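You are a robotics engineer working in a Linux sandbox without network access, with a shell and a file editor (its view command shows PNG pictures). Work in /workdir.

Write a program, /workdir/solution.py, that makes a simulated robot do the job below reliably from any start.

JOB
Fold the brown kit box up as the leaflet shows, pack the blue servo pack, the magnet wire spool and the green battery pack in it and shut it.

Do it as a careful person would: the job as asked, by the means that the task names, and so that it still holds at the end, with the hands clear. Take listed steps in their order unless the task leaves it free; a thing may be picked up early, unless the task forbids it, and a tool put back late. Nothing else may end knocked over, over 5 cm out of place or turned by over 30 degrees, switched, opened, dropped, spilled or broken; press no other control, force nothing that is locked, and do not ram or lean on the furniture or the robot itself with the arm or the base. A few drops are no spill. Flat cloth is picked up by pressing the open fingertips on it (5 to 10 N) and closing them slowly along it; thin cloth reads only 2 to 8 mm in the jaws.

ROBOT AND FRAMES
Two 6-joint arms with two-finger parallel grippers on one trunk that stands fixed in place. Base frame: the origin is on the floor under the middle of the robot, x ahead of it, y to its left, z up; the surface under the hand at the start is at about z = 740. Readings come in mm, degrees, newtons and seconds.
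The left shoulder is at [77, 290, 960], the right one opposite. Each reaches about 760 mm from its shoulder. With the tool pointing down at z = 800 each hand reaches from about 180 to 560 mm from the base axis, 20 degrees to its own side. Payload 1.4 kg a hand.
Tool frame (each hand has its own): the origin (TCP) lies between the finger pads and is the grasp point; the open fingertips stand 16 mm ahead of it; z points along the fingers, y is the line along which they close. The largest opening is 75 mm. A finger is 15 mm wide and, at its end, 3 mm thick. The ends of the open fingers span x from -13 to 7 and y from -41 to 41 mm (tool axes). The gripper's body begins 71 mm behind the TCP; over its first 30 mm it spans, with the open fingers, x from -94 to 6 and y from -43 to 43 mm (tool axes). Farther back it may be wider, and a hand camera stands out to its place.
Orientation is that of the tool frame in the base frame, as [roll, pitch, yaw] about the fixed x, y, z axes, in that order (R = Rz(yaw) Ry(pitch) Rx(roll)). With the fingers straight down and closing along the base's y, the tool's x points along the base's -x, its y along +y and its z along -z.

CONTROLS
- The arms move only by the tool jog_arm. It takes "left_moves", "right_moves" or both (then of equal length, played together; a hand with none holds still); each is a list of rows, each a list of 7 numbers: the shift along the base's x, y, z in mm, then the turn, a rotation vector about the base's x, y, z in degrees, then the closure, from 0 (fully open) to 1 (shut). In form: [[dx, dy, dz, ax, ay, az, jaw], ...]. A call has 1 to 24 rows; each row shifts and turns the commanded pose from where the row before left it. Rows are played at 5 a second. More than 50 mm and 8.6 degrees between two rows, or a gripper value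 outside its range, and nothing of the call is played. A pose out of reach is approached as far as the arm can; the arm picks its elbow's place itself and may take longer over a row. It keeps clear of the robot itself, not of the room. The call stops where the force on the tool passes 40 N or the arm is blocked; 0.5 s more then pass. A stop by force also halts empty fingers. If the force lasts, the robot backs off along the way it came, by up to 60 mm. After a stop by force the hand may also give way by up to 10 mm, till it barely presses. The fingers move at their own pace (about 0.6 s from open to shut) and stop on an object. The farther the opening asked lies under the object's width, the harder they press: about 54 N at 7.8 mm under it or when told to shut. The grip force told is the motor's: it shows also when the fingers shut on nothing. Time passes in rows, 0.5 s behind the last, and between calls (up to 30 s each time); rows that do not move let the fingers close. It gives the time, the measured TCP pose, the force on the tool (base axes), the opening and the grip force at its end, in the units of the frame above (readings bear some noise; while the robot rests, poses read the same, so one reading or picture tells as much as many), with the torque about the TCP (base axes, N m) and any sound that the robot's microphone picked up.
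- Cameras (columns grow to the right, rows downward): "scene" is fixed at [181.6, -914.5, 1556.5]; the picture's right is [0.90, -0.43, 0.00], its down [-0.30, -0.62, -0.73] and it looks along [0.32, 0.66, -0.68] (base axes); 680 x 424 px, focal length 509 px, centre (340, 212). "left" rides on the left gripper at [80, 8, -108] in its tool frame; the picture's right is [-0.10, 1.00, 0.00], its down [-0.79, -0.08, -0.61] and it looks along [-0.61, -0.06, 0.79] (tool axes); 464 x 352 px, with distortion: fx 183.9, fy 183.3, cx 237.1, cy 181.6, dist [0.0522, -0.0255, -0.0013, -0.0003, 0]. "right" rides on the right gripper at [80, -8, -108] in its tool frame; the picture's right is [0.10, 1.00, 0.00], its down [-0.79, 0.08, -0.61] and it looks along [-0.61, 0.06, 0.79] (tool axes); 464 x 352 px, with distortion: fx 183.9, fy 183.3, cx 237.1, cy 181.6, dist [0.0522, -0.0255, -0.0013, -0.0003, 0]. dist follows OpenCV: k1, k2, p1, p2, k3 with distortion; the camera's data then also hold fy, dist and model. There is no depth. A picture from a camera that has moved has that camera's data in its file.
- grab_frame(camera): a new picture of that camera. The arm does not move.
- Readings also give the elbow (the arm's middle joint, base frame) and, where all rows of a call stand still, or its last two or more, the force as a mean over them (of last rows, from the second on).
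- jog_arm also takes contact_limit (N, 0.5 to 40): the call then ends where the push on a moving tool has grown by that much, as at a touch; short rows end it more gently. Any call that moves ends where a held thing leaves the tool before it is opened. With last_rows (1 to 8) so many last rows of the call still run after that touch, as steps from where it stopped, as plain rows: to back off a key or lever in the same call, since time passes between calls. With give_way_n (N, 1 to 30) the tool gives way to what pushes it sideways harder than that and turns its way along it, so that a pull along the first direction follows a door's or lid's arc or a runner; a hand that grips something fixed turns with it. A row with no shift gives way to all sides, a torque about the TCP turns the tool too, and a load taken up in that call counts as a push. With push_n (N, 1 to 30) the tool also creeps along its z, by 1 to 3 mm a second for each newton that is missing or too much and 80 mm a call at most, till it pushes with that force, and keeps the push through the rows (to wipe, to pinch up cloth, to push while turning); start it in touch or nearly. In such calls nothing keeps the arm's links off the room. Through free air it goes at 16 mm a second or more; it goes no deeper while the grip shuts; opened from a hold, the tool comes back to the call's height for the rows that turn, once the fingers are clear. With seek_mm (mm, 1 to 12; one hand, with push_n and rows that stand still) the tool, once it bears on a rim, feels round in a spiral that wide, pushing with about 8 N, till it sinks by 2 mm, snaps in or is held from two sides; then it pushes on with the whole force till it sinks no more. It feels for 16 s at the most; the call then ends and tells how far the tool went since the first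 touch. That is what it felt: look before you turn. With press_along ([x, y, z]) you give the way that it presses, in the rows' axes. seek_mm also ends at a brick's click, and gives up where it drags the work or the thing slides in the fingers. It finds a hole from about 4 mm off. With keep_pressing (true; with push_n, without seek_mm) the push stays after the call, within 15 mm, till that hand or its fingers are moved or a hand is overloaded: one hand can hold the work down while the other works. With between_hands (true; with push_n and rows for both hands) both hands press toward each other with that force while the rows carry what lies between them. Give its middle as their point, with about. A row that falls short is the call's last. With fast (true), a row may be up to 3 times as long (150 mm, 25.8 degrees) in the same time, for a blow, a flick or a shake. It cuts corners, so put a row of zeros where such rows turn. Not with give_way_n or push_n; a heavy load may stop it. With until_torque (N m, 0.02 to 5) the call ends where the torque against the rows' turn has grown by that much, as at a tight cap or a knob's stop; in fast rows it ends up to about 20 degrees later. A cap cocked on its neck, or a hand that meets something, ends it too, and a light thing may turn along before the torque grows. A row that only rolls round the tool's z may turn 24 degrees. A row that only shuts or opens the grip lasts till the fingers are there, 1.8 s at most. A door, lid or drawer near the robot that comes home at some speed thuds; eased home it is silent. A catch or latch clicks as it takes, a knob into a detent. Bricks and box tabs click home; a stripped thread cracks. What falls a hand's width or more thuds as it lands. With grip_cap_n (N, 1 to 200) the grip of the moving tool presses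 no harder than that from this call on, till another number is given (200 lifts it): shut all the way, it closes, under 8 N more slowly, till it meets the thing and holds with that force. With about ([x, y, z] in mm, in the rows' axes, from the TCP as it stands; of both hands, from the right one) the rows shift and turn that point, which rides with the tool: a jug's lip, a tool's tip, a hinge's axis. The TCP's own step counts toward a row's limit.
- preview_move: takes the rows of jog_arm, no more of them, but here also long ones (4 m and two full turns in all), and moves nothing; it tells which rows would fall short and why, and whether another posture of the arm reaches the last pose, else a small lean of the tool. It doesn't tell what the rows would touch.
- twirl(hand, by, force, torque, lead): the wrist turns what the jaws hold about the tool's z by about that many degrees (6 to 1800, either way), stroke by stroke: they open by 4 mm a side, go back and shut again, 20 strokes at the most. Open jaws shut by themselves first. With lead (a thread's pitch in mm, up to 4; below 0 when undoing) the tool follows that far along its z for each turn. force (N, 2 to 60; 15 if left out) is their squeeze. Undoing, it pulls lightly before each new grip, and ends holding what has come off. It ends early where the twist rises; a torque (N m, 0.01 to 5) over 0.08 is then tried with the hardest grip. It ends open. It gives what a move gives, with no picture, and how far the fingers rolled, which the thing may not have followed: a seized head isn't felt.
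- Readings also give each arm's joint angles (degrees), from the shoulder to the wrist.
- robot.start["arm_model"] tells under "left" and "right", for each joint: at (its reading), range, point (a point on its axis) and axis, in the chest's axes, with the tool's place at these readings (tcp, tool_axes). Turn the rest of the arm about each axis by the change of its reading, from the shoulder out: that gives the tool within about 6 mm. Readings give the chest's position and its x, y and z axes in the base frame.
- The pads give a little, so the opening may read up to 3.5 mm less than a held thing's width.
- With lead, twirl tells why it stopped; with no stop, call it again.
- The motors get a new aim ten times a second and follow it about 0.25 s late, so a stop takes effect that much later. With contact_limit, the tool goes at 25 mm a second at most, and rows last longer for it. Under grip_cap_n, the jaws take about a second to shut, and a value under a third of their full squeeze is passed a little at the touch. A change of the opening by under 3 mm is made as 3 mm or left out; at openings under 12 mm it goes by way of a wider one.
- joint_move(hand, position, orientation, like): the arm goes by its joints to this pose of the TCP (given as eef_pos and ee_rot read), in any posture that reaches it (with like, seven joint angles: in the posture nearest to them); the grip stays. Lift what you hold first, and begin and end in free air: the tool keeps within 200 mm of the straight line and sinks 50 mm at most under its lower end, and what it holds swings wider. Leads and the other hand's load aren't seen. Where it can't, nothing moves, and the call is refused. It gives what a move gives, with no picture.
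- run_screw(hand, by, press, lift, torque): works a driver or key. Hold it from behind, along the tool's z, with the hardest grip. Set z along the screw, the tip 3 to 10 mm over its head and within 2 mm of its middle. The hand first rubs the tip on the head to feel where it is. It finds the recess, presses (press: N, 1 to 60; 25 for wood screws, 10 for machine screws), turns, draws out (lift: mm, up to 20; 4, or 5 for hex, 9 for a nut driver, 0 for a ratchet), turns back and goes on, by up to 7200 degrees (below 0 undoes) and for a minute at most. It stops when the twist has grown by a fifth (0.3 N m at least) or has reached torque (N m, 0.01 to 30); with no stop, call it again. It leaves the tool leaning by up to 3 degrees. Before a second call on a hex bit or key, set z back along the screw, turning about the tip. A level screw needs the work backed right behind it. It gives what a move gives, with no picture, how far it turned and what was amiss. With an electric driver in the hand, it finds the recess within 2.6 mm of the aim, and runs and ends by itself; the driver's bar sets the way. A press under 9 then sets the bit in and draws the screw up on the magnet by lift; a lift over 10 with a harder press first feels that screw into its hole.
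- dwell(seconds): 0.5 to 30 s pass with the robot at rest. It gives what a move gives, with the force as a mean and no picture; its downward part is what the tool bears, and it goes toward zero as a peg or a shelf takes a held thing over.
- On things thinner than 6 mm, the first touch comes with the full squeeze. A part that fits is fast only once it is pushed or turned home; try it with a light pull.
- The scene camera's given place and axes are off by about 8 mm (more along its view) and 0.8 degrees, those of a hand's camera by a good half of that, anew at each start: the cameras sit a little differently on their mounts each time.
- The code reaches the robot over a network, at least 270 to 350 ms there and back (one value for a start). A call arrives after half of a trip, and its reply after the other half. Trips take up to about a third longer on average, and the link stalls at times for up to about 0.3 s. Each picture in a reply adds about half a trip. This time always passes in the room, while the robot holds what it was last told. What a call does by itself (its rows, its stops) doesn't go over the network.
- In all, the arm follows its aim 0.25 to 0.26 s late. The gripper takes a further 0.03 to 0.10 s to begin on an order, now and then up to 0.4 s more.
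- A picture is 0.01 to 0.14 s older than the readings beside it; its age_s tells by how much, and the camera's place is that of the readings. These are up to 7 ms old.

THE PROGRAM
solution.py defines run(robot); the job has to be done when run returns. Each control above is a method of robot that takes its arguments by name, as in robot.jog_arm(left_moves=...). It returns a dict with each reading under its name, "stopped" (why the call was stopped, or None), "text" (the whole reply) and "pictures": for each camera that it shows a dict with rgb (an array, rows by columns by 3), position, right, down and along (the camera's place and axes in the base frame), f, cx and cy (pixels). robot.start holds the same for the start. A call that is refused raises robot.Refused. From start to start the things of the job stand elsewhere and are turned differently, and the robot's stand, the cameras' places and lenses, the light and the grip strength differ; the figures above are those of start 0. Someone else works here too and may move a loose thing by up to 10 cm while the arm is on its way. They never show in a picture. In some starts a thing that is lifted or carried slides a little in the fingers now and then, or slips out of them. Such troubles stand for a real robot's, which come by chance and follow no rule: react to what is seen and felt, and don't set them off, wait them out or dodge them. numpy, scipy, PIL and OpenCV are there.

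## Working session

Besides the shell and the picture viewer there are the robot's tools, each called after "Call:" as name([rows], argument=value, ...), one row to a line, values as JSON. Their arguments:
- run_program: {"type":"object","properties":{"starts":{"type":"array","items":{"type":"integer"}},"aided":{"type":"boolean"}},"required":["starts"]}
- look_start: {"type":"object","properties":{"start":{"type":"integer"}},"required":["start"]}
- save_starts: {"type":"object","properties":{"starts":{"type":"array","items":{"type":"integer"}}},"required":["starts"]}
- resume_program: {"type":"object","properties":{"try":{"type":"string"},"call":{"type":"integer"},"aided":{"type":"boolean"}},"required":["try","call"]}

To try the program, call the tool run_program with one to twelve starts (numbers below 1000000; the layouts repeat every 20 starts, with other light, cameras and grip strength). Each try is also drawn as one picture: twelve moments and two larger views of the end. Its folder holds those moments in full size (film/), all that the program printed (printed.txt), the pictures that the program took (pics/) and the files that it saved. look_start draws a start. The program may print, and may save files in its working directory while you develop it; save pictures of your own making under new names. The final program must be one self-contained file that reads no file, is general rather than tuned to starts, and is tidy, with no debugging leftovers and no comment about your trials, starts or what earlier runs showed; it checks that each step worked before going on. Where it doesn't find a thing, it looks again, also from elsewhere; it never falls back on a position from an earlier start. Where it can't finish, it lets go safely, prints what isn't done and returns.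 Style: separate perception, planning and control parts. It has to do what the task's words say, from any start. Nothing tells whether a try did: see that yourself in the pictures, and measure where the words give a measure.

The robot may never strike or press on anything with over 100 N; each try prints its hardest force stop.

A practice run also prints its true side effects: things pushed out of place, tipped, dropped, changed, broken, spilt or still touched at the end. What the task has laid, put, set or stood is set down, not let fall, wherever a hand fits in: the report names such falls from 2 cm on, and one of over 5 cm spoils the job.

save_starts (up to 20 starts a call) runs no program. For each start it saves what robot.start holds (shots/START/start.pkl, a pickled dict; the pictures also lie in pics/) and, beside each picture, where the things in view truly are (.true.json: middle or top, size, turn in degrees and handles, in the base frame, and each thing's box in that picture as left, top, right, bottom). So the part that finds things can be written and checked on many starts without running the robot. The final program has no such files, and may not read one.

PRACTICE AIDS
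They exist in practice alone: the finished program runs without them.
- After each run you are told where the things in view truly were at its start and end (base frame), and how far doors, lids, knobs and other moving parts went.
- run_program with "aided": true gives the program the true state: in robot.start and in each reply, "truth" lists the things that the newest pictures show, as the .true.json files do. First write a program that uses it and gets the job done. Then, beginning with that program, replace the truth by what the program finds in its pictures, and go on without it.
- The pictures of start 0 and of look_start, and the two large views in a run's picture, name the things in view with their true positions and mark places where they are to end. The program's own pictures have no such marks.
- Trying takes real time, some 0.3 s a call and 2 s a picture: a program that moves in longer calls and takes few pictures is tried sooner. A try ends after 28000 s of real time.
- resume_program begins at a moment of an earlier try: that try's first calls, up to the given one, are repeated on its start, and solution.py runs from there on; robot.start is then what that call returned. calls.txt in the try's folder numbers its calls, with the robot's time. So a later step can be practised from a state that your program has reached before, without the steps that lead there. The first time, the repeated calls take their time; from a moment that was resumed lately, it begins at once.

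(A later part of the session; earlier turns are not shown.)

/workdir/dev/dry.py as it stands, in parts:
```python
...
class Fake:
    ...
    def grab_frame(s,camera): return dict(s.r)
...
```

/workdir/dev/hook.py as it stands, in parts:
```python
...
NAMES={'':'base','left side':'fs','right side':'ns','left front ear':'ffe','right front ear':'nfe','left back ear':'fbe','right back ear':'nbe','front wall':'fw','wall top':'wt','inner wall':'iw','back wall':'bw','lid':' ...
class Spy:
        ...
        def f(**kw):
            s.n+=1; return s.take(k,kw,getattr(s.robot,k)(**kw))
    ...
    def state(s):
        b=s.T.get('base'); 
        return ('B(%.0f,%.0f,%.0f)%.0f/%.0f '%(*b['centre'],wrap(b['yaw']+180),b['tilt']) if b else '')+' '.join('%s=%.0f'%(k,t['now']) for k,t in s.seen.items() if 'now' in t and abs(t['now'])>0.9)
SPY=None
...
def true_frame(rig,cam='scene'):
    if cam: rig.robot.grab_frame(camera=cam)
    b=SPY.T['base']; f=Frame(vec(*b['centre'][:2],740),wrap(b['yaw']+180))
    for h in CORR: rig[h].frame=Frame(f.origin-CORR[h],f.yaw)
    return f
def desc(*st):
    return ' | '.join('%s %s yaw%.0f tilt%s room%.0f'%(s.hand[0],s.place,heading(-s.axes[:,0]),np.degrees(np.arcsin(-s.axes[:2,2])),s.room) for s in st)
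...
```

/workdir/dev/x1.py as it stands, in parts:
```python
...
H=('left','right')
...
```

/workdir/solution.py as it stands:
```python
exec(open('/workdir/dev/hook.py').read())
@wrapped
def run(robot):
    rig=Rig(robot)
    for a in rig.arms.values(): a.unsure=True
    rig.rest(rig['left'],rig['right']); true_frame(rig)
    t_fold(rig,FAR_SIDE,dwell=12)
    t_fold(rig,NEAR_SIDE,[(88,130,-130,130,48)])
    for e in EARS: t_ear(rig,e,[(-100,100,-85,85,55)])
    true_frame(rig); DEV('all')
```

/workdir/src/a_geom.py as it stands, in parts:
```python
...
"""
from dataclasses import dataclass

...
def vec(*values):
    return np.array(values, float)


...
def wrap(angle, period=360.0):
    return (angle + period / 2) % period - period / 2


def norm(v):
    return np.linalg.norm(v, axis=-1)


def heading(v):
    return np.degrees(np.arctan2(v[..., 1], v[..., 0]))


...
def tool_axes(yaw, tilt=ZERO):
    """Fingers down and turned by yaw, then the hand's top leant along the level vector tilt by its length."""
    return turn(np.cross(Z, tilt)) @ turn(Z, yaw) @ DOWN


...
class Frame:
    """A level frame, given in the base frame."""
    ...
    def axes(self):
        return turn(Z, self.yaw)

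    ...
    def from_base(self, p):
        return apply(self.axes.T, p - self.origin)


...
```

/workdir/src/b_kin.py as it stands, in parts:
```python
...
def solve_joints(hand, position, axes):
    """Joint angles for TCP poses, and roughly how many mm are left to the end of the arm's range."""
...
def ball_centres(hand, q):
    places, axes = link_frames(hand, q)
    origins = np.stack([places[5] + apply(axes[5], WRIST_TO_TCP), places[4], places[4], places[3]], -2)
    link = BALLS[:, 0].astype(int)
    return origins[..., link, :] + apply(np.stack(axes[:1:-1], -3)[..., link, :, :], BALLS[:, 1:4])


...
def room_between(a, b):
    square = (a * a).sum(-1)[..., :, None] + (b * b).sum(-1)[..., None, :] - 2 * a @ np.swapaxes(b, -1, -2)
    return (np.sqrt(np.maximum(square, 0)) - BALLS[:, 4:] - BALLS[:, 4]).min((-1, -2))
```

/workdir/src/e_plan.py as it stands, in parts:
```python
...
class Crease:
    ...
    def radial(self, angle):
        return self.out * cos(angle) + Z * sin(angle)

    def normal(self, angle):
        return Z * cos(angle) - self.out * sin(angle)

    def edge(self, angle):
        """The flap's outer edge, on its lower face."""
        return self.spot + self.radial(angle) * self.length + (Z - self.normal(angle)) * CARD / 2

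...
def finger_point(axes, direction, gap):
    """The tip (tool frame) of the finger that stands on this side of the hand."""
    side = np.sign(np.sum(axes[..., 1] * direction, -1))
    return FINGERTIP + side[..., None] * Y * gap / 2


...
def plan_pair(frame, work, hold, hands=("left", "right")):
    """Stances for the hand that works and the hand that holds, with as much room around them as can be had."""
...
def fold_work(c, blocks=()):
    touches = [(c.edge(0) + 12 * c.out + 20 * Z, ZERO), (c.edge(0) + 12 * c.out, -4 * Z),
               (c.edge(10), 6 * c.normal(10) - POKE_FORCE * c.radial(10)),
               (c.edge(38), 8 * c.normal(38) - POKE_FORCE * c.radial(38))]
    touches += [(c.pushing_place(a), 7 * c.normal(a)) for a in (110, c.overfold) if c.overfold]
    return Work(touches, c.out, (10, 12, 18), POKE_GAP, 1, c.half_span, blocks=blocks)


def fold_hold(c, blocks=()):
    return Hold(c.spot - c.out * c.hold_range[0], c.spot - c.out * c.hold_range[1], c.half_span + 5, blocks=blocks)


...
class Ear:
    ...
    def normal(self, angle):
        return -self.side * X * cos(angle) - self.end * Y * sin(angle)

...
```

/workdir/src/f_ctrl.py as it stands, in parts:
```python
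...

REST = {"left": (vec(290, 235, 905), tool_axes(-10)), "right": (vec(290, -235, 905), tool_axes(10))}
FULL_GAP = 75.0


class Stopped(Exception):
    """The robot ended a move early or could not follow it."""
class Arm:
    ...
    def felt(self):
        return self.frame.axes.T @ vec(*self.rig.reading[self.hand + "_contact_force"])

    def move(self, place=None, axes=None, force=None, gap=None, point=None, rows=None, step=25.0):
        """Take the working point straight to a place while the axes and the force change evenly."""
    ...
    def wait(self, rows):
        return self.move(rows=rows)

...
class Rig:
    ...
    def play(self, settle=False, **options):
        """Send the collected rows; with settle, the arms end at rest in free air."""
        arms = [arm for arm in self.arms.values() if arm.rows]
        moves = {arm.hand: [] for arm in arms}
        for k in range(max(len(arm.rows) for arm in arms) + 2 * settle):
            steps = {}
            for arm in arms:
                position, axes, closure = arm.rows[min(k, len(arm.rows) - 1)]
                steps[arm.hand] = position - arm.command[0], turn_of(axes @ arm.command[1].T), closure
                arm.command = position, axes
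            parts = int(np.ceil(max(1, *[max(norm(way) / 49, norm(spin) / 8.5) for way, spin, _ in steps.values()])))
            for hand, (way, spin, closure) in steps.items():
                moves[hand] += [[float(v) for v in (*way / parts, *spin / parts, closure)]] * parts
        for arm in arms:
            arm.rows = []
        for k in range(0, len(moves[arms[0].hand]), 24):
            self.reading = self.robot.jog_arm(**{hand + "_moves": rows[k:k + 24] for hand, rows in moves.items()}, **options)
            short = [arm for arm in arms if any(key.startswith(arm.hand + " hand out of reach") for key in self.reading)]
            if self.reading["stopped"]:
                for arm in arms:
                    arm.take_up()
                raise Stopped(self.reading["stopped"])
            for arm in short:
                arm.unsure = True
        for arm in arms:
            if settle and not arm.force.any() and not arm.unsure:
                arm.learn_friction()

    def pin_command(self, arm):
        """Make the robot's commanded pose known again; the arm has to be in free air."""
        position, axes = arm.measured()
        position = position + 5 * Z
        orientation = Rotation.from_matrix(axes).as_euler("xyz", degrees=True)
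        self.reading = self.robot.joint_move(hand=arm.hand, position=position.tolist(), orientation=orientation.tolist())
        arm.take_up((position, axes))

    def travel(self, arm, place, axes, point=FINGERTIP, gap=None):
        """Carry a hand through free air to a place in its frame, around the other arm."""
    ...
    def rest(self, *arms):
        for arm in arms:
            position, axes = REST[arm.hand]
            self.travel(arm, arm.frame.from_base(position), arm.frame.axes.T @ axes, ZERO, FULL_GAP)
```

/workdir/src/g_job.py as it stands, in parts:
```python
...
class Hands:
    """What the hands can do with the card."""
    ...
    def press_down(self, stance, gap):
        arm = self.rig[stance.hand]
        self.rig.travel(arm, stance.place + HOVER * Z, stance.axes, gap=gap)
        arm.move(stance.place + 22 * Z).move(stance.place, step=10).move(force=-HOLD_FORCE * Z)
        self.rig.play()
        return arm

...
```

View /workdir/runs/026_start15/film.png

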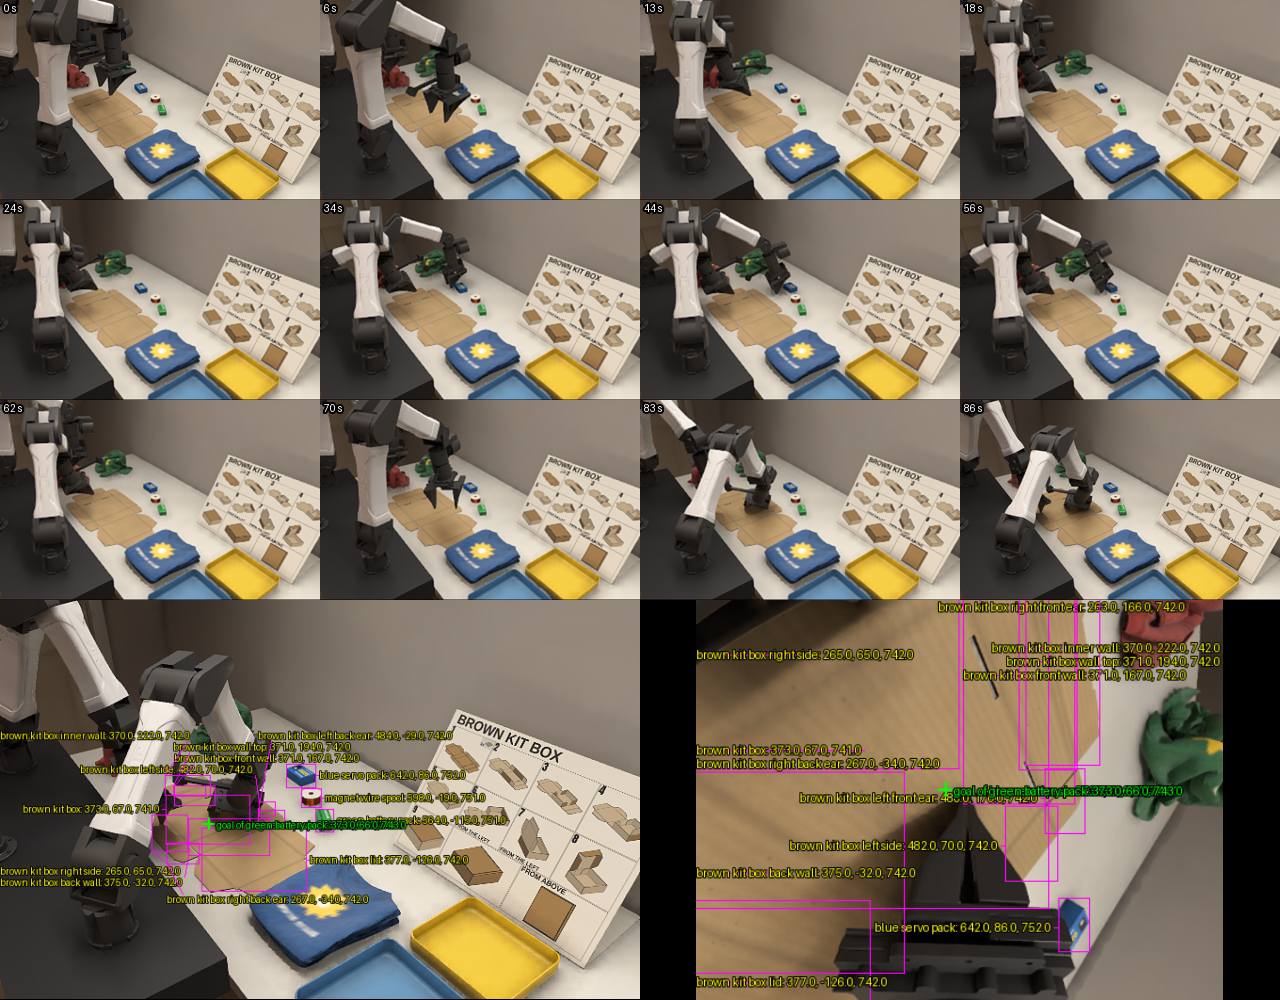

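```bash
cd /workdir && cat > dev/lg.py <<'E'
import sys,glob,pickle
exec(''.join(open(f).read() for f in sorted(glob.glob('/workdir/src/*.py'))))
np.set_printoptions(precision=1,suppress=True,linewidth=220)
d=sorted(glob.glob('/workdir/runs/*'))[-int(sys.argv[1])]
L=pickle.load(open(d+'/log.pkl','rb'))
for i in range(int(sys.argv[2]),int(sys.argv[3])+1):
    k,kw,r=L[i]
    if 'left_eef_pos' not in r: print(i,k); continue
    print(i,k,{a:len(v) for a,v in kw.items() if a.endswith('moves')})
    B={}
    for h in ('left','right'):
        p=vec(*r[h+'_eef_pos']); R=Rotation.from_euler('xyz',r[h+'_ee_rot'],degrees=True).as_matrix(); q=solve_joints(h,p,R)[0]; B[h]=ball_centres(h,q)
        print('  ',h,p,'q',vec(*r[h+'_joint angles']),'mine',q)
    print('   room',room_between(B['left'],B['right']).round(0))
E
python dev/lg.py 1 4 9
```

```text
4 jog_arm {'right_moves': 6}
   left [291.2 236.1 905. ] q [ 14.8   4.8   0.  116.9  58.   90.3   4.8] mine [-14.7   4.8 116.9  58.   -0.2  -4.7]
   right [ 291.3 -235.2  903.3] q [ 14.8   5.2   0.  116.8  57.8  90.2   5.3] mine [ 14.8   5.2 116.9  57.8   0.2   5.2]
   room 305.0
5 grab_frame
6 jog_arm {'right_moves': 24}
   left [290.9 236.3 904.9] q [ 14.8   4.7   0.  117.   57.9  90.3   4.7] mine [-14.7   4.7 117.   57.9  -0.2  -4.7]
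   right [370.7  -9.7 855.2] q [ 54.2  31.4   0.   97.5  41.2 103.9 -80.5] mine [ 54.2  31.4  97.6  41.2  13.9 -80.5]
   room 64.0
7 jog_arm {'right_moves': 8}
   left [290.8 236.3 904.9] q [ 14.8   4.7   0.  117.   57.9  90.3   4.7] mine [-14.7   4.7 117.   57.9  -0.2  -4.7]
   right [345.7  76.6 843.3] q [  63.9   37.7    0.    92.6   37.   107.4 -101.7] mine [  63.9   37.8   92.5   37.2   17.3 -101.6]
   room 18.0
8 jog_arm {'right_moves': 9}
   left [290.7 236.3 904.9] q [ 14.8   4.7   0.  117.   57.9  90.3   4.7] mine [-14.7   4.7 117.   57.9  -0.2  -4.7]
   right [345.8  76.9 843.4] q [  63.9   37.8    0.    92.5   37.   107.4 -101.7] mine [  63.9   37.8   92.6   37.    17.4 -101.7]
   room 18.0
9 jog_arm {'left_moves': 13}
   left [290.8 236.7 904.9] q [ 14.7   4.7   0.  117.   58.   90.3   4.5] mine [-14.7   4.7 117.   57.9  -0.2  -4.5]
   right [345.9  77.1 843.5] q [  63.9   37.8    0.    92.5   37.   107.4 -101.7] mine [  63.9   37.8   92.5   37.    17.4 -101.7]
   room 18.0
```

```bash
cd /workdir && cat >> dev/lg.py <<'E'
    if len(sys.argv)>4:
        a,b=B['left'],B['right']; G=norm(a[:,None]-b[None])-BALLS[:,4:]-BALLS[:,4]
        for k in np.argsort(G.ravel())[:5]:
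            i1,i2=divmod(k,len(BALLS)); print('     ',G[i1,i2].round(0),BALLS[i1],a[i1],BALLS[i2],b[i2])
E
python dev/lg.py 1 7 7 x; python dev/lg.py 1 13 14 x;python dev/lg.py 1 17 17 x; python dev/lg.py 1 28 28 x; ls dev; python - <<'E'
import pickle
L=pickle.load(open('/workdir/runs/026_start15/log.pkl','rb'))
print(L[8][2]['text'][:900]); print(L[8][1]['right_moves'][:2])
E
```

```text
7 jog_arm {'right_moves': 8}
   left [290.8 236.3 904.9] q [ 14.8   4.7   0.  117.   57.9  90.3   4.7] mine [-14.7   4.7 117.   57.9  -0.2  -4.7]
   right [345.7  76.6 843.3] q [  63.9   37.7    0.    92.6   37.   107.4 -101.7] mine [  63.9   37.8   92.5   37.2   17.3 -101.6]
   room 18.0
      18.0 [  0. -36. -64. -72.   7.] [314.6 166.9 976.9] [  2. -66.   0. -10.  35.] [ 273.9  136.2 1007.8]
      20.0 [  0.   8. -63. -57.   6.] [271.6 175.5 961.6] [  2. -66.   0. -10.  35.] [ 273.9  136.2 1007.8]
      39.0 [  0.   2. -54. -19.   3.] [279.3 183.4 923.7] [  0. -36. -64. -72.   7.] [303.8 144.3 908.4]
      39.0 [  0.  -6. -35.  32.   8.] [290.9 200.9 872.8] [  0. -89. -66. -61.   3.] [260.6 162.2 881. ]
      41.0 [  0. -20. -35. -35.  15.] [304.2 198.3 939.9] [  0. -36. -64. -72.   7.] [303.8 144.3 908.4]
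13 jog_arm {'left_moves': 12, 'right_moves': 12}
   left [463.2 111.1 765.5] q [24.3 62.3  0.  59.5 59.7 91.9 14.8] mine [-24.4  62.3  59.4  59.7  -1.9 -14.8]
   right [354.4  83.  847.1] q [  63.7   38.2    0.    91.9   35.2  108.7 -102.7] mine [  63.7   38.3   91.8   35.3   18.7 -102.6]
   room 9.0
      9.0 [   0.   94.    2. -127.   11.] [372.  123.6 893.9] [  0.   2. -54. -19.   3.] [361.7 132.6 874.8]
      12.0 [   0.   94.    2. -127.   11.] [372.  123.6 893.9] [  0.   8. -63. -57.   6.] [354.3 136.7 913.4]
      18.0 [   0.   94.    2. -127.   11.] [372.  123.6 893.9] [  0. -20. -35. -35.  15.] [331.3 119.7 878.2]
      20.0 [   3.   25.  -37. -195.   39.] [ 331.4  136.4 1086.1] [  2. -66.   0. -10.  35.] [ 277.1  139.  1010. ]
      32.0 [   3.   25.  -37. -195.   39.] [ 331.4  136.4 1086.1] [  2.  -4.   1. -53.  46.] [ 244.8   75.9 1036. ]
14 jog_arm {'left_moves': 13, 'right_moves': 13}
   left [453.  110.3 760.1] q [24.9 62.3  0.  61.  59.8 91.9 15.6] mine [-24.9  62.4  60.8  59.9  -1.9 -15.6]
   right [354.3  83.  847.1] q [  63.7   38.3    0.    91.9   35.2  108.7 -102.7] mine [  63.7   38.3   91.9   35.3   18.7 -102.7]
   room 6.0
      6.0 [   0.   94.    2. -127.   11.] [365.1 120.6 891. ] [  0.   2. -54. -19.   3.] [361.6 132.6 874.8]
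      10.0 [   0.   94.    2. -127.   11.] [365.1 120.6 891. ] [  0. -20. -35. -35.  15.] [331.2 119.7 878.2]
      13.0 [   0.   94.    2. -127.   11.] [365.1 120.6 891. ] [  0.   8. -63. -57.   6.] [354.1 136.7 913.4]
      17.0 [   3.   25.  -37. -195.   39.] [ 330.   133.6 1084. ] [  2. -66.   0. -10.  35.] [ 277.   138.8 1010. ]
      29.0 [   3.   25.  -37. -195.   39.] [ 330.   133.6 1084. ] [  2.  -4.   1. -53.  46.] [ 244.7   75.7 1036. ]
17 jog_arm {'left_moves': 13, 'right_moves': 13}
   left [534.7 102.8 758.3] q [22.9 64.4  0.  55.9 46.2 94.1 11.8] mine [-22.9  64.5  55.8  46.3  -4.2 -11.9]
   right [346.3  80.8 843.6] q [  64.1   38.2    0.    91.9   36.9  107.7 -102.4] mine [  64.1   38.2   92.    36.8   17.7 -102.5]
   room 23.0
      23.0 [   3.   25.  -37. -195.   39.] [ 339.5  141.7 1078.9] [  2. -66.   0. -10.  35.] [ 272.9  138.9 1007.7]
      41.0 [   3.   25.  -37. -195.   39.] [ 339.5  141.7 1078.9] [  2.  -4.   1. -53.  46.] [ 241.4   76.2 1035.7]
      48.0 [   0.   94.    2. -127.   11.] [414.7 124.6 858.8] [  0.   2. -54. -19.   3.] [353.9 130.9 870.3]
      49.0 [   0.   94.    2. -127.   11.] [414.7 124.6 858.8] [  0.  -6. -35.  32.   8.] [360.9 117.9 817.3]
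      51.0 [   3.   25.  -37. -195.   39.] [ 339.5  141.7 1078.9] [  3. -21. -31. -10.  18.] [ 269.    59.9 1077.7]
28 jog_arm {'right_moves': 7}
   left [287.1 237.8 905.2] q [ 14.5   4.8   0.  117.   58.9  90.1   4.7] mine [-14.5   4.8 117.   58.8  -0.1  -4.7]
   right [382. 137. 912.] q [  64.6   39.     0.    80.9   33.7  112.9 -105.5] mine [  64.6   39.    80.8   33.8   22.9 -105.4]
   room -4.0
      -4.0 [  0. -44.   0. -75.  35.] [331.2 229.9 979.7] [  0. -36. -64. -72.   7.] [324.8 193.  976.6]
      -2.0 [  0. -64. -47. -35.   3.] [342.5 180.4 939.4] [  0. -20. -35. -35.  15.] [352.8 168.6 943.6]
      -2.0 [  0. -36. -64. -72.   7.] [312.4 168.2 976.6] [  0. -44.   0. -75.  35.] [305.8 135.6 953.9]
      3.0 [  0. -20. -35. -35.  15.] [301.2 199.7 939.9] [  0. -89. -66. -61.   3.] [286.8 213.9 944.1]
      3.0 [   0. -103.  -42.  -79.    4.] [382.2 178.5 983. ] [  0.   8. -63. -57.   6.] [369.2 181.2 983.9]
__pycache__
balls.pkl
cal.pkl
cfit.py
cfit2.py
cfit3.py
chk.py
cm.py
csamp.py
cval.py
dry.py
fr.py
hook.py
kfit.py
kin0.py
kin1.py
kp.py
kp2.py
lay.py
lg.py
p1.py
p2.py
samp1.pkl
samp2.pkl
sheet.py
sol_fold.py
v0.py
v1.py
v2.py
v3.py
v4.py
v5.py
x0.py
x1.py
x2.py
time_s: 16.5
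left_eef_pos: [290.7, 236.3, 904.9]
left_ee_rot: [179.8, 0.4, 170.0]
left_contact_force: [3.2, -1.7, -0.7]
left_ft_torque: [-0.04, 0.06, 0.01]
left_gripper_width: 75.0
left_finger_force: 0.1
left_joint angles: [14.8, 4.7, 0.0, 117.0, 57.9, 90.3, 4.7]
left_elbow: [99.9, 288.7, 1223.2]
right_eef_pos: [345.8, 76.9, 843.4]
right_ee_rot: [-170.5, -19.3, -18.0]
right_contact_force: [-2.1, -4.7, 1.0]
right_ft_torque: [-0.02, 0.04, -0.02]
right_gripper_width: 0.0
right_finger_force: 39.8
right_joint angles: [63.9, 37.8, 0.0, 92.5, 37.0, 107.4, -101.7]
right_elbow: [140.1, -136.8, 1169.0]
right hand out of reach, approached as far as the arm can: row 1 (row 1: the arm would meet the other arm; short by 29.0 mm and 1.0 degrees)
right joints allow a turn about the tool's z of: [0.0, -10.0]
chest position: [-0.1, -0.1, 960.1]
chest axes: [[1.0, 0.0, 0.0], [0.0, 1.0, 0.0], [0.0, 0.0, 1.0
[[-3.276555196931895, -7.706972861577853, -28.58429340550549, -1.1503896600833168, 0.5601984777165536, -0.052589294711723404, 1.0], [-0.26533486000209905, -0.5442408925410405, -20.89245796129842, -4.8232619346240614e-14, 9.697688586701257e-16, -5.003012840679004e-15, 1.0]]
```

```bash
cd /workdir && python - <<'E'
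import re
p='src/f_ctrl.py'; s=open(p).read()
s=s.replace('vec(290, 235, 905), tool_axes(-10)','vec(290, 345, 925), tool_axes(0)').replace('vec(290, -235, 905), tool_axes(10)','vec(290, -345, 925), tool_axes(0)')
s=s.replace('''            short = [arm for arm in arms if any(key.startswith(arm.hand + " hand out of reach") for key in self.reading)]
''','')
s=s.replace('''            for arm in short:
                arm.unsure = True
''','''            for arm in arms:
                self.check_reach(arm)
''')
s=s.replace('''    def pin_command(self''','''    def check_reach(self, arm):
        notes = [str(note) for key, note in self.reading.items() if key.startswith(arm.hand + " hand out of reach")]
        if notes:
            arm.unsure = True
            if max(map(float, re.findall(r"short by ([\\d.]+) mm", notes[0])), default=0) > SHORTFALL_LIMIT:
                raise Stopped("the %s hand fell short: %s" % (arm.hand, notes[0]))

    def pin_command(self''')
s=s.replace('FULL_GAP = 75.0\n','FULL_GAP = 75.0\nSHORTFALL_LIMIT = 15.0\n')
open(p,'w').write(s)
p='src/a_geom.py'; s=open(p).read()
s=s.replace('from dataclasses','import re\nfrom dataclasses'); open(p,'w').write(s)
E
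cat dev/dry.py; python dev/dry.py && grep -v -e swing -e edge -e released -e done -e over -e held out.txt | cut -c1-150
```

```text
"""dry run of solution.py on an ideal fake robot: catches exceptions and unreachable poses"""
import sys,pickle,runpy,os,numpy as np
sys.path.insert(0,'/workdir/dev')
from x1 import *
class Fake:
    class Refused(Exception): pass
    def __init__(s,i):
        s.start=pickle.load(open(f'/workdir/shots/{i}/start.pkl','rb')); s.r={k:v for k,v in s.start.items()}
        from lay import layout
        s.r['truth']=s.start['truth']=list(layout(i).values()); s.r['stopped']=None
        s.r={k:v for k,v in s.r.items() if k!='arm_model'}
    def jog_arm(s,left_moves=None,right_moves=None,**kw):
        for h,m in (('left',left_moves),('right',right_moves)):
            for row in m or []:
                s.r[h+'_eef_pos']=list(np.add(s.r[h+'_eef_pos'],row[:3])); s.r[h+'_ee_rot']=list(Ro.from_matrix(vr(row[3:6])@eul(s.r[h+'_ee_rot'])).as_euler('xyz',degrees=True)); s.r[h+'_gripper_width']=75*(1-row[6])
        return dict(s.r)
    def joint_move(s,hand,position,orientation): s.r[hand+'_eef_pos']=position; s.r[hand+'_ee_rot']=orientation; return dict(s.r)
    def grab_frame(s,camera): return dict(s.r)
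    def dwell(s,seconds): return dict(s.r)
os.makedirs('/tmp/dry',exist_ok=True); os.chdir('/tmp/dry'); so=sys.stdout
runpy.run_path('/workdir/solution.py')['run'](Fake(15)); sys.stdout=so
L=open('out.txt').read().splitlines(); print(len(L),'lines'); print('\n'.join([l for l in L if 'UNREACH' in l][:8]))
39 lines
grep: out.txt: No such file or directory
```

Call:
run_program(starts=[15], aided=true)

```text
start 15: the program ran to its end; ended at 274 s after 108 calls; force stops 0; side effects: none; picture: runs/027_start15/film.png
truly, at the start (base frame, mm): brown kit box middle [370.0, 62.0, 741.0], turned -179.0 degrees; blue servo pack middle [599.0, 108.0, 752.0], turned 80.0 degrees; brown kit box inside top [370.0, 60.0, 743.0], turned -179.0 degrees; magnet wire spool middle [598.0, -19.0, 751.0], turned 16.0 degrees; green battery pack middle [564.0, -115.0, 751.0], turned -117.0 degrees; brown kit box right lid wing middle [276.0, -137.0, 741.0], turned to 0.0 degrees (shut 90.0, open 0.0); brown kit box right front ear middle [259.0, 160.0, 741.0], turned to -0.0 degrees (shut 90.0, open 0.0); brown kit box front wall middle [368.0, 161.0, 741.0], turned to -0.0 degrees (shut 90.0, open 0.0); brown kit box lid middle [374.0, -132.0, 741.0], turned to 0.0 degrees (shut 90.0, open 0.0); brown kit box wall top middle [367.0, 189.0, 741.0], turned to -0.0 degrees (shut 90.0, open 0.0); brown kit box right side middle [261.0, 59.0, 741.0], turned to -0.0 degrees (shut 90.0, open 0.0); brown kit box right back ear middle [264.0, -39.0, 741.0], turned to 0.0 degrees (shut 90.0, open 0.0); brown kit box inner wall middle [367.0, 216.0, 741.0], turned to 0.0 degrees (shut 90.0, open 0.0); brown kit box back wall middle [372.0, -38.0, 741.0], turned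 to -0.0 degrees (shut 90.0, open 0.0); brown kit box lid flap middle [376.0, -221.0, 741.0], turned to 0.0 degrees (shut 90.0, open 0.0); brown kit box left lid wing middle [472.0, -133.0, 741.0], turned to 0.0 degrees (shut 90.0, open 0.0)
truly, at the end (base frame, mm): brown kit box middle [369.0, 66.0, 742.0], turned 177.0 degrees; blue servo pack middle [599.0, 108.0, 752.0], turned 80.0 degrees; brown kit box inside top [369.0, 64.0, 743.0], turned 177.0 degrees; magnet wire spool middle [598.0, -19.0, 751.0], turned 16.0 degrees; green battery pack middle [564.0, -115.0, 751.0], turned -117.0 degrees; red t-shirt middle [345.0, 402.0, 775.0], its own corners (two of the hem, then the upper outer ends) [[300.0, 396.0, 743.0], [340.0, 389.0, 741.0], [391.0, 329.0, 741.0], [325.0, 503.0, 741.0]], the middle of its top edge [399.0, 416.0, 747.0], 20% lying open; folded blue t-shirt middle [396.0, -350.0, 771.0], turned -89.0 degrees; folded blue t-shirt middle [399.0, -346.0, 750.0], turned -91.0 degrees; brown kit box lid flap middle [354.0, -216.0, 742.0], turned to 0.1 degrees (shut 90.0, open 0.0); brown kit box inner wall middle [378.0, 220.0, 742.0], turned to 1.0 degrees (shut 90.0, open 0.0); brown kit box right front ear middle [266.0, 172.0, 742.0], turned to 0.7 degrees (shut 90.0, open 0.0); brown kit box wall top middle [376.0, 193.0, 742.0], turned to 0.5 degrees (shut 90.0, open 0.0); brown kit box front wall middle [375.0, 165.0, 742.0], turned to -0.1 degrees (shut 90.0, open 0.0); brown kit box right lid wing middle [261.0, -125.0, 742.0], turned to 0.2 degrees (shut 90.0, open 0.0); blue tray middle [329.0, -570.0, 757.0], turned -90.0 degrees; brown kit box lid middle [359.0, -127.0, 741.0], turned to 0.0 degrees (shut 90.0, open 0.0)
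truly, parts that move: brown kit box right lid wing turns from 90 (shut) to 0 (open) degrees: 0 at the start, 0 to 0.3 on the way, 0.2 at the end; brown kit box right front ear turns from 90 (shut) to 0 (open) degrees: -0 at the start, -0 to 0.8 on the way, 0.7 at the end; brown kit box front wall turns from 90 (shut) to 0 (open) degrees: -0 at the start, -0.5 to 0.1 on the way, -0.1 at the end; brown kit box lid turns from 90 (shut) to 0 (open) degrees: 0 at the start, -0.2 to 0.2 on the way, 0 at the end; brown kit box wall top turns from 90 (shut) to 0 (open) degrees: -0 at the start, -0.9 to 0.5 on the way, 0.5 at the end; brown kit box right side turns from 90 (shut) to 0 (open) degrees: -0 at the start, -0.1 to 0.3 on the way, 0 at the end; brown kit box right back ear turns from 90 (shut) to 0 (open) degrees: 0 at the start, 0 to 1.1 on the way, 1 at the end; brown kit box inner wall turns from 90 (shut) to 0 (open) degrees: 0 at the start, 0 to 1.2 on the way, 1 at the end
```

```bash
cd /workdir && ./o
```

```text
far side l [ 0.  13.1  0. ] yaw-85 tilt[ 9.8 20.4] room22 | r [-11.   16.6   2.7] yaw161 tilt[-21.7  -2.9] room22
11 edge l g[133.5  13.1   0. ] e[-6.5 -4.4  0.6] F[ 9.1 -0.1  3.7] w49 r g[-11.   16.6   2.7] e[-9.3 -5.1 -7.1] F[-8.7  0.3 28.8] w0 B(370,62,741)1/0 
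17 swing 3/T4/o1 7/T4/o1 8/T5/o1 12/T7/o1 13/T8/o1 62/T9/o52 B(370,62,741)1/0 
18 released B(370,62,741)1/0 
19 edge l g[133.5  13.1   0. ] e[-6.5 -2.   0.7] F[13.4 -0.9  5. ] w49 r g[-11.   16.6   2.7] e[-9.4 -5.  -7.3] F[-7.2  0.5 29. ] w0 B(370,62,741)1/0 
25 swing 2/T4/o0 7/T5/o1 9/T5/o1 13/T6/o1 16/T7/o1 62/T8/o61 B(370,62,741)1/0 
26 released B(370,62,741)1/0 
27 edge l g[133.5  13.1   0. ] e[-6.4 -4.3  0.5] F[8.9 0.2 5.2] w49 r g[-11.   16.6   2.7] e[-9.4 -5.  -7.4] F[-9.1 -1.1 28.3] w0 B(370,62,741)1/0 
34 swing 2/T4/o1 6/T5/o1 9/T6/o1 15/T6/o1 15/T7/o1 18/T8/o1 62/T9/o71 B(370,62,741)1/0 fs=2
35 released B(370,62,741)1/0 fs=2
42 swing 29/T4/o3 34/T5/o3 41/T6/o3 53/T8/o4 68/T8/o6 106/T8/o2 138/T7/o2 B(370,62,741)1/0 fs=136 ffe=-2 fbe=-2
45 held B(370,62,741)1/0 fs=136 ffe=-4 fbe=-4
47 done B(371,62,741)1/0 fs=81 ffe=-1 fbe=-1
near side l [-0.  1. -0.] yaw-84 tilt[-12.3   8.7] room6 | r [ 3.7 -4.5  2.7] yaw-68 tilt[ 24.1 -19.6] room6
56 edge l g[-133.5    1.     0. ] e[3.7 3.1 2.9] F[-9.8  2.3  3.1] w49 r g[ 3.7 -4.5  2.7] e[11.4 -0.6 -2.1] F[ 5.7 -1.2 28.5] w0 B(373,66,741)-2/0 fs=51 nbe=1 fbe=-5 ffe=-1
57 swing 62/T4/o44 B(373,66,741)-2/0 fs=51 nbe=1 fbe=-5 ffe=-1
58 released B(373,66,741)-2/0 fs=51 nbe=1 fbe=-5 ffe=-1
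59 edge l g[-133.5    1.     0. ] e[3.8 4.4 2.8] F[-10.7   3.1   3.7] w49 r g[ 3.7 -4.5  2.7] e[10.2 -1.3 -5.1] F[ 2.6 -2.4 28.2] w0 B(373,66,741)-2/0 fs=50 nbe=1 fbe=-5 ffe=-1
60 NOTE [('left hand out of reach, approached as far as the arm can', 'row 2 (row 2: the arm would meet the other arm; short by 3.0 mm and 0.0 degrees)')]
60 swing 62/T4/o44 B(373,66,741)-2/0 fs=50 nbe=1 fbe=-5 ffe=-1
61 released B(373,66,741)-2/0 fs=50 nbe=1 fbe=-5 ffe=-1
62 edge l g[-133.5    1.     0. ] e[3.8 5.1 2.6] F[-9.7  2.7  7.3] w49 r g[ 3.7 -4.5  2.7] e[11.8 -0.2 -1.6] F[ 5.2 -1.  28.4] w0 B(373,66,741)-2/0 fs=50 nbe=1 fbe=-5 ffe=-1
63 swing 62/T4/o38 B(373,66,741)-2/0 fs=50 nbe=1 fbe=-5 ffe=-1
64 released B(373,66,741)-2/0 fs=50 nbe=1 fbe=-5 ffe=-1
65 swing 65/T4/o17 B(373,66,741)-2/0 fs=50 nbe=1 fbe=-5 ffe=-1
67 done B(373,66,741)-2/0 fs=49 fbe=-5 nbe=1 ffe=-1
far front ear l [-0. -0. -0.] yaw-97 tilt[ 0.4 -1.5] room29 | r [   0.  -139.6    2.7] yaw-41 tilt[-0.7  0.6] room29
76 ear over l g[64.4 42.8 44. ] e[21.  -6.5  8.1] F[-4.5  3.2  1.5] w0 B(370,66,742)-3/0 fs=96 ffe=1 fbe=-1 nbe=1
77 done B(370,66,742)-3/0 fbe=-1 nbe=1 fs=81 iw=1
near front ear l [-0. -0. -0.] yaw-85 tilt[-1.2 -0.2] room28 | r [   0.  -148.6    2.7] yaw-18 tilt[-5.1  1.7] room28
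85 ear over l g[-64.4  42.8  44. ] e[-2.2 -3.1  2.7] F[-3.   2.4  1. ] w0 B(370,66,742)-3/0 fbe=-1 nbe=1
86 done B(370,66,742)-3/0 fbe=-1 nbe=1 iw=1
far back ear r [0. 0. 0.] yaw107 tilt[ 1.1 -4.6] room28 | l [  0.  127.    2.7] yaw91 tilt[-0.1  4.8] room28
94 ear over r g[ 64.4 -42.8  44. ] e[22.2  6.5 10.9] F[-5.1 -6.7 -0.1] w0 B(370,66,742)-3/0 iw=1 fs=97 fbe=1
95 done B(369,66,742)-3/0 iw=1 fs=81
near back ear r [-0. -0. -0.] yaw63 tilt[ 1.6 -8.6] room24 | l [  0.  127.9   2.7] yaw77 tilt[1.1 4.9] room24
103 ear over r g[-64.4 -42.8  44. ] e[-6.5  3.3  2.4] F[-3.9 -4.7  0.3] w0 B(369,66,742)-3/0 iw=1 nbe=1 fs=81
104 done B(369,66,742)-3/0 iw=1 nbe=1 fs=81
108 all B(369,66,742)-3/0 iw=1
end None
```

```bash
cd /workdir && cat > dev/tr.py <<'E'
"""tr.py runback first last hand panel gap side : true panel angle against the finger tip as read"""
import sys,glob,pickle
exec(open('/workdir/dev/hook.py').read())
d=sorted(glob.glob('/workdir/runs/*'))[-int(sys.argv[1])]
L=pickle.load(open(d+'/log.pkl','rb')); h=sys.argv[4]; names=sys.argv[5].split(','); gap=float(sys.argv[6]); T={}
out=eval(sys.argv[7])
for i,(k,kw,r) in enumerate(L):
    now={NAMES.get(t['name'].replace('brown kit box','').strip(),t['name']):t for t in r.get('truth',[])}; T.update(now)
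    if not int(sys.argv[2])<=i<=int(sys.argv[3]) or h+'_eef_pos' not in r: continue
    b=T['base']; f=Frame(vec(*b['centre'][:2],740),wrap(b['yaw']+180))
    p=vec(*r[h+'_eef_pos']); R=Rotation.from_euler('xyz',r[h+'_ee_rot'],degrees=True).as_matrix(); Rb=f.axes.T@R
    tip=f.from_base(p+R@finger_point(Rb,out,gap))
    print(i,'t%.1f'%r['time_s'],'tip',tip,'tilt',np.degrees(np.arcsin(-Rb[:2,2])),'F',f.axes.T@vec(*r[h+'_contact_force']),'w',r[h+'_gripper_width'],[now[n]['now'] if n in now else None for n in names],b['centre'],round(b['tilt'],1))
E
python dev/tr.py 1 10 47 left fs 48 X; python dev/tr.py 1 55 60 left ns 48 -X
```

```text
11 t26.1 tip [125.9   2.7   1.6] tilt [10.7 21. ] F [ 9.1 -0.1  3.7] w 48.6 [-0.0] [370.0, 62.0, 741.0] 0
12 t27.4 tip [125.5   2.    4.3] tilt [ 9.8 21.5] F [14.8 -1.2 -2.4] w 49.0 [0.8] [370.0, 62.0, 741.0] 0
13 t28.9 tip [125.2   1.9   7.9] tilt [ 9.5 21.4] F [15.2  0.6 -1.9] w 49.0 [5.1] [370.0, 62.0, 741.0] 0
14 t30.2 tip [125.1   2.    8.2] tilt [ 9.5 21.4] F [14.2 -0.4 -3. ] w 49.0 [5.4] [370.0, 62.0, 741.0] 0
15 t31.4 tip [124.6   2.   11.6] tilt [ 9.5 21.4] F [12.6 -0.2 -2.9] w 49.0 [9.4] [370.0, 62.0, 741.0] 0
16 t32.7 tip [124.1   2.1  12.7] tilt [ 9.6 21.3] F [11.4  1.3 -3.5] w 49.1 [10.6] [370.0, 62.0, 741.0] 0
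17 t33.9 tip [54.   4.8 19.6] tilt [22.3 17.7] F [ 2.5 -2.8 -0.2] w 48.0 [0.0] [370.0, 62.0, 741.0] 0
18 t36.0 tip [147.5   2.4  13.5] tilt [ 9.8 21.6] F [-8.2  2.9  1. ] w 48.0 [0.0] [370.0, 62.0, 741.0] 0
19 t39.5 tip [125.9   5.1   1.7] tilt [11.  21.2] F [13.4 -0.9  5. ] w 48.8 [0.0] [370.0, 62.0, 741.0] 0
20 t40.8 tip [125.8   4.7   3.5] tilt [10.  21.1] F [14.9 -0.1 -2.5] w 48.9 [0.2] [370.0, 62.0, 741.0] 0
21 t42.0 tip [125.4   4.6   7.3] tilt [ 9.7 21.3] F [15.2 -0.9 -2.7] w 49.0 [4.4] [370.0, 62.0, 741.0] 0
22 t43.2 tip [125.    4.5   9.7] tilt [ 9.7 21.3] F [15.8 -1.2 -3. ] w 49.0 [7.0] [370.0, 62.0, 741.0] 0
23 t44.5 tip [124.6   4.3  12.5] tilt [ 9.5 21.2] F [15.4 -0.8 -2.3] w 49.0 [10.3] [370.0, 62.0, 741.0] 0
24 t45.7 tip [123.8   4.7  15.1] tilt [ 9.4 21.2] F [15.2 -0.6 -3.4] w 49.1 [13.6] [370.0, 62.0, 741.0] 0
25 t47.0 tip [45.1  9.6 19.2] tilt [23.5 17.3] F [ 1.  -1.8 -0.6] w 48.0 [0.1] [370.0, 62.0, 741.0] 0
26 t49.0 tip [146.7   3.5  12.8] tilt [ 9.7 21.7] F [-8.4  2.8  0.2] w 48.0 [0.1] [370.0, 62.0, 741.0] 0
27 t52.5 tip [126.    2.8   1.5] tilt [10.8 21.7] F [8.9 0.2 5.2] w 48.6 [0.1] [370.0, 62.0, 741.0] 0
28 t53.8 tip [125.5   2.    3.5] tilt [10.  21.3] F [14.8 -0.5 -2.1] w 49.0 [0.1] [370.0, 62.0, 741.0] 0
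29 t55.2 tip [125.7   2.    6.4] tilt [ 9.6 21.4] F [14.5 -0.8 -2.3] w 49.0 [3.5] [370.0, 62.0, 741.0] 0
30 t56.4 tip [125.    2.2   8.9] tilt [ 9.5 21.3] F [12.5  1.  -3.5] w 49.0 [6.1] [370.0, 62.0, 741.0] 0
31 t57.8 tip [124.4   2.2  14.1] tilt [ 9.4 21.4] F [15.3  0.1 -2.7] w 49.1 [12.4] [370.0, 62.0, 741.0] 0
32 t59.0 tip [124.    2.1  14.3] tilt [ 9.4 21.3] F [17.7 -1.1 -2.8] w 49.1 [12.7] [370.0, 62.0, 741.0] 0
33 t60.2 tip [123.3   2.1  16.7] tilt [ 9.3 21.3] F [13.6  0.9 -3.5] w 49.1 [15.5] [370.0, 62.0, 741.0] 0
34 t61.5 tip [32.9  7.6 23.4] tilt [25.4 16.7] F [ 1.5 -2.5 -1. ] w 48.0 [1.7] [370.0, 62.0, 741.0] 0
35 t63.7 tip [144.7   4.1  13.8] tilt [10.  21.6] F [-7.3  3.8  1.1] w 48.0 [1.7] [370.0, 62.0, 741.0] 0
36 t65.6 tip [127.2   5.1  13.8] tilt [10.2 21.5] F [12.7 -2.8 -2.5] w 48.5 [12.8] [370.0, 62.0, 741.0] 0
37 t66.9 tip [126.2   4.7  17.6] tilt [ 9.1 21.9] F [12.4 -2.9 -4.2] w 48.6 [17.6] [370.0, 62.0, 741.0] 0
38 t68.2 tip [124.1   4.6  23. ] tilt [ 8.7 21.9] F [10.5 -2.  -3.5] w 48.6 [24.1] [370.0, 62.0, 741.0] 0
39 t69.4 tip [118.3   4.6  32.7] tilt [ 8.8 21.9] F [ 9.6  0.1 -2. ] w 48.6 [37.8] [370.0, 62.0, 741.0] 0
40 t70.7 tip [107.2   4.6  42.3] tilt [ 9.  21.8] F [11.2 -1.6  1.5] w 48.5 [55.8] [370.0, 62.0, 741.0] 0
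41 t72.0 tip [73.8  5.4 38.9] tilt [12.7 20.3] F [ 8.2 -1.9  0.2] w 48.4 [101.8] [370.0, 62.0, 741.0] 0
42 t73.3 tip [54.5  5.7 29.3] tilt [11.5 21.2] F [ 7.6 -2.   2.7] w 48.4 [135.6] [370.0, 62.0, 741.0] 0
43 t79.0 tip [54.4  5.7 29.1] tilt [11.2 21.2] F [ 7.8 -2.7  2.5] w 48.4 [136.2] [370.0, 62.0, 741.0] 0
44 t84.6 tip [54.4  5.7 29.1] tilt [11.2 21. ] F [ 8.2 -1.   1.3] w 48.4 [136.2] [370.0, 62.0, 741.0] 0
45 t87.9 tip [54.4  5.7 29.1] tilt [11.2 21. ] F [ 8.2 -2.4  1.1] w 48.4 [136.2] [370.0, 62.0, 741.0] 0
46 t90.2 tip [108.3   5.6  37.8] tilt [ 9.3 21. ] F [-6.3  2.3  0.8] w 48.0 [81.0] [370.0, 62.0, 741.0] 0
47 t91.8 tip [107.7   6.2  83.1] tilt [ 9.4 21. ] F [-0.1  0.9 -1.1] w 48.0 [81.0] [371.0, 62.0, 741.0] 0
56 t121.7 tip [-132.5  -12.8    3.9] tilt [-12.5   7. ] F [-9.9  1.8  3.1] w 48.8 [0.1] [373.0, 66.0, 741.0] 0
57 t122.9 tip [-71.  -37.5  41.4] tilt [-24.7  11.5] F [ 0.4 -1.3  0. ] w 48.0 [0.0] [373.0, 66.0, 741.0] 0
58 t124.8 tip [-134.3  -22.2    7.4] tilt [-16.5   8.8] F [ 3.3 -3.2 -0.3] w 47.8 [-0.0] [373.0, 66.0, 741.0] 0
59 t128.2 tip [-132.5  -11.6    3.8] tilt [-13.    6.7] F [-10.9   2.5   3.7] w 48.8 [0.0] [373.0, 66.0, 741.0] 0
60 t129.6 tip [-70.6 -34.4  38.9] tilt [-24.7  11. ] F [ 0.9 -1.9 -1.6] w 48.0 [0.0] [373.0, 66.0, 741.0] 0
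```

```bash
cd /workdir && cat > solution.py <<'E'
exec(open('/workdir/dev/hook.py').read())
def ang(n): return SPY.T[n]['now']
@wrapped
def run(robot):
    rig=Rig(robot)
    for a in rig.arms.values(): a.unsure=True
    rig.rest(rig['left'],rig['right']); f=true_frame(rig)
    c=FAR_SIDE; H=Hands(rig)
    work=fold_work(c); work.touches=work.touches[:3]; work.lean=(-5,-4,-3); work.roll=3; work.slide=1
    w,h=plan_pair(f,work,fold_hold(c),hands=('left',)); print(desc(w,h))
    holder=H.press_down(h,0); arm=rig['left']; yaw=heading(-w.axes[:,0])
    first=True
    for lean,seat,roll in [(10,8,20),(10,25,20),(3,8,20),(3,25,20),(-4,8,20),(-4,25,20),(10,8,0),(10,25,0),(3,25,0),(-4,25,0),(3,25,-12),(20,25,10),(3,25,35)]:
        axes=tool_axes(yaw,lean*c.out+roll*c.along); pt=finger_point(axes,c.out,POKE_GAP); edge=c.edge(0)
        if first: rig.travel(arm,edge+12*c.out+HOVER*Z,axes,pt,POKE_GAP); rig.robot.grab_frame(camera='left'); first=False
        try:
            arm.move(edge+12*c.out+20*Z,axes).move(edge+10*c.out,step=8).move(force=-4*Z-2*c.out)
            arm.move(edge,rows=3).move(force=-seat*Z-3*c.out,rows=2).wait(1).move(force=-seat*Z-11.5*c.out,rows=2).wait(1)
            rig.play(); o=['seat',arm.tip,arm.felt]
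            arm.move(force=-2*Z-11.5*c.out,rows=3); rig.play(); hinge=arm.tip-c.out*c.length
            T=3.5
            for k in range(7):
                a=min(max(ang('fs'),0)+5,10)
                arm.move(hinge+c.radial(a)*c.length,force=T*c.normal(a)-11.5*c.radial(a),rows=2); rig.play()
                if ang('fs')>7 or arm.tip[0]<110: break
                T+=0.8
            o+=['T%.1f'%T,'%.1f/%.1f'%(ang('fs'),arm.tip[2])]
            for N in (9,7,5,3.5,2):
                if arm.tip[0]<110: break
                a=ang('fs'); arm.move(force=(T-1.5)*c.normal(a)-N*c.radial(a),rows=2); rig.play(); o+=['N%g:%.1f(%.0f)'%(N,ang('fs'),arm.felt[0])]
            print(SPY.n,lean,seat,roll,*o,SPY.state())
            arm.move(force=ZERO,rows=2).move(edge+14*c.out+20*Z); rig.play()
        except Stopped as e: print(lean,seat,roll,e); arm.unsure=True; rig.travel(arm,edge+12*c.out+HOVER*Z,axes,pt,POKE_GAP)
E
python dev/dry.py; cut -c1-200 /tmp/dry/out.txt | head -4
```

```text
l [-0.  -0.3 -0. ] yaw-89 tilt[-3.  -0.8] room23 | r [-3.1  4.6  2.7] yaw135 tilt[-16.6 -11.8] room23
end 0.0Traceback (most recent call last):
  File "/workdir/dev/dry.py", line 21, in <module>
    runpy.run_path('/workdir/solution.py')['run'](Fake(15)); sys.stdout=so
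    ~~~~~~~~~~~~~~~~~~~~~~~~~~~~~~~~~~~~~~~~~~~~~^^^^^^^^^^
  File "<string>", line 29, in run
  File "/workdir/solution.py", line 23, in run
    a=min(max(ang('fs'),0)+5,10)
              ~~~^^^^^^
  File "/workdir/solution.py", line 2, in ang
    def ang(n): return SPY.T[n]['now']
                       ~~~~~^^^
KeyError: 'fs'
```

Call:
run_program(starts=[15], aided=true)

```text
start 15: the program ran to its end; ended at 130 s after 78 calls; force stops 1, the hardest at 40 N; side effects: none; picture: runs/028_start15/film.png
truly, at the start (base frame, mm): brown kit box middle [370.0, 62.0, 741.0], turned -179.0 degrees; blue servo pack middle [599.0, 108.0, 752.0], turned 80.0 degrees; brown kit box inside top [370.0, 60.0, 743.0], turned -179.0 degrees; magnet wire spool middle [598.0, -19.0, 751.0], turned 16.0 degrees; green battery pack middle [564.0, -115.0, 751.0], turned -117.0 degrees; brown kit box right lid wing middle [276.0, -137.0, 741.0], turned to 0.0 degrees (shut 90.0, open 0.0); brown kit box right front ear middle [259.0, 160.0, 741.0], turned to -0.0 degrees (shut 90.0, open 0.0); brown kit box front wall middle [368.0, 161.0, 741.0], turned to -0.0 degrees (shut 90.0, open 0.0); brown kit box lid middle [374.0, -132.0, 741.0], turned to 0.0 degrees (shut 90.0, open 0.0); brown kit box wall top middle [367.0, 189.0, 741.0], turned to -0.0 degrees (shut 90.0, open 0.0); brown kit box right side middle [261.0, 59.0, 741.0], turned to -0.0 degrees (shut 90.0, open 0.0); brown kit box right back ear middle [264.0, -39.0, 741.0], turned to 0.0 degrees (shut 90.0, open 0.0); brown kit box inner wall middle [367.0, 216.0, 741.0], turned to 0.0 degrees (shut 90.0, open 0.0); brown kit box back wall middle [372.0, -38.0, 741.0], turned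 to -0.0 degrees (shut 90.0, open 0.0); brown kit box lid flap middle [376.0, -221.0, 741.0], turned to 0.0 degrees (shut 90.0, open 0.0); brown kit box left lid wing middle [472.0, -133.0, 741.0], turned to 0.0 degrees (shut 90.0, open 0.0)
truly, at the end (base frame, mm): brown kit box middle [372.0, 60.0, 741.0], turned -179.0 degrees; blue servo pack middle [599.0, 108.0, 752.0], turned 80.0 degrees; brown kit box inside top [372.0, 58.0, 743.0], turned -179.0 degrees; magnet wire spool middle [598.0, -19.0, 751.0], turned 16.0 degrees; green battery pack middle [564.0, -115.0, 751.0], turned -117.0 degrees; brown kit box left side middle [480.0, 61.0, 742.0], turned to 0.1 degrees (shut 90.0, open 0.0); brown kit box right side middle [263.0, 59.0, 742.0], turned to 0.1 degrees (shut 90.0, open 0.0); brown kit box front wall middle [370.0, 159.0, 742.0], turned to 0.0 degrees (shut 90.0, open 0.0); brown kit box back wall middle [373.0, -39.0, 742.0], turned to 0.0 degrees (shut 90.0, open 0.0); brown kit box wall top middle [370.0, 187.0, 742.0], turned to -0.0 degrees (shut 90.0, open 0.0); brown kit box left back ear middle [481.0, -37.0, 742.0], turned to 0.3 degrees (shut 90.0, open 0.0); brown kit box left front ear middle [479.0, 162.0, 742.0], turned to 0.1 degrees (shut 90.0, open 0.0); brown kit box right front ear middle [262.0, 159.0, 742.0], turned to 0.1 degrees (shut 90.0, open 0.0); brown kit box right back ear middle [264.0, -40.0, 742.0], turned to 0.1 degrees (shut 90.0, open 0.0); brown kit box inner wall middle [370.0, 215.0, 742.0], turned to -0.0 degrees (shut 90.0, open 0.0); brown kit box lid middle [374.0, -133.0, 742.0], turned to -0.0 degrees (shut 90.0, open 0.0)
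truly, parts that move: brown kit box right lid wing turns from 90 (shut) to 0 (open) degrees: 0 at the start, 0 to 0 on the way, 0 at the end; brown kit box right front ear turns from 90 (shut) to 0 (open) degrees: -0 at the start, -0 to 0.1 on the way, 0.1 at the end; brown kit box front wall turns from 90 (shut) to 0 (open) degrees: -0 at the start, -0 to -0 on the way, 0 at the end; brown kit box lid turns from 90 (shut) to 0 (open) degrees: 0 at the start, -0.1 to 0 on the way, -0 at the end; brown kit box wall top turns from 90 (shut) to 0 (open) degrees: -0 at the start, -0 to -0 on the way, -0 at the end; brown kit box right side turns from 90 (shut) to 0 (open) degrees: -0 at the start, -0 to 0.1 on the way, 0.1 at the end; brown kit box right back ear turns from 90 (shut) to 0 (open) degrees: 0 at the start, 0 to 0.1 on the way, 0.1 at the end; brown kit box inner wall turns from 90 (shut) to 0 (open) degrees: 0 at the start, 0 to 0 on the way, -0 at the end
```

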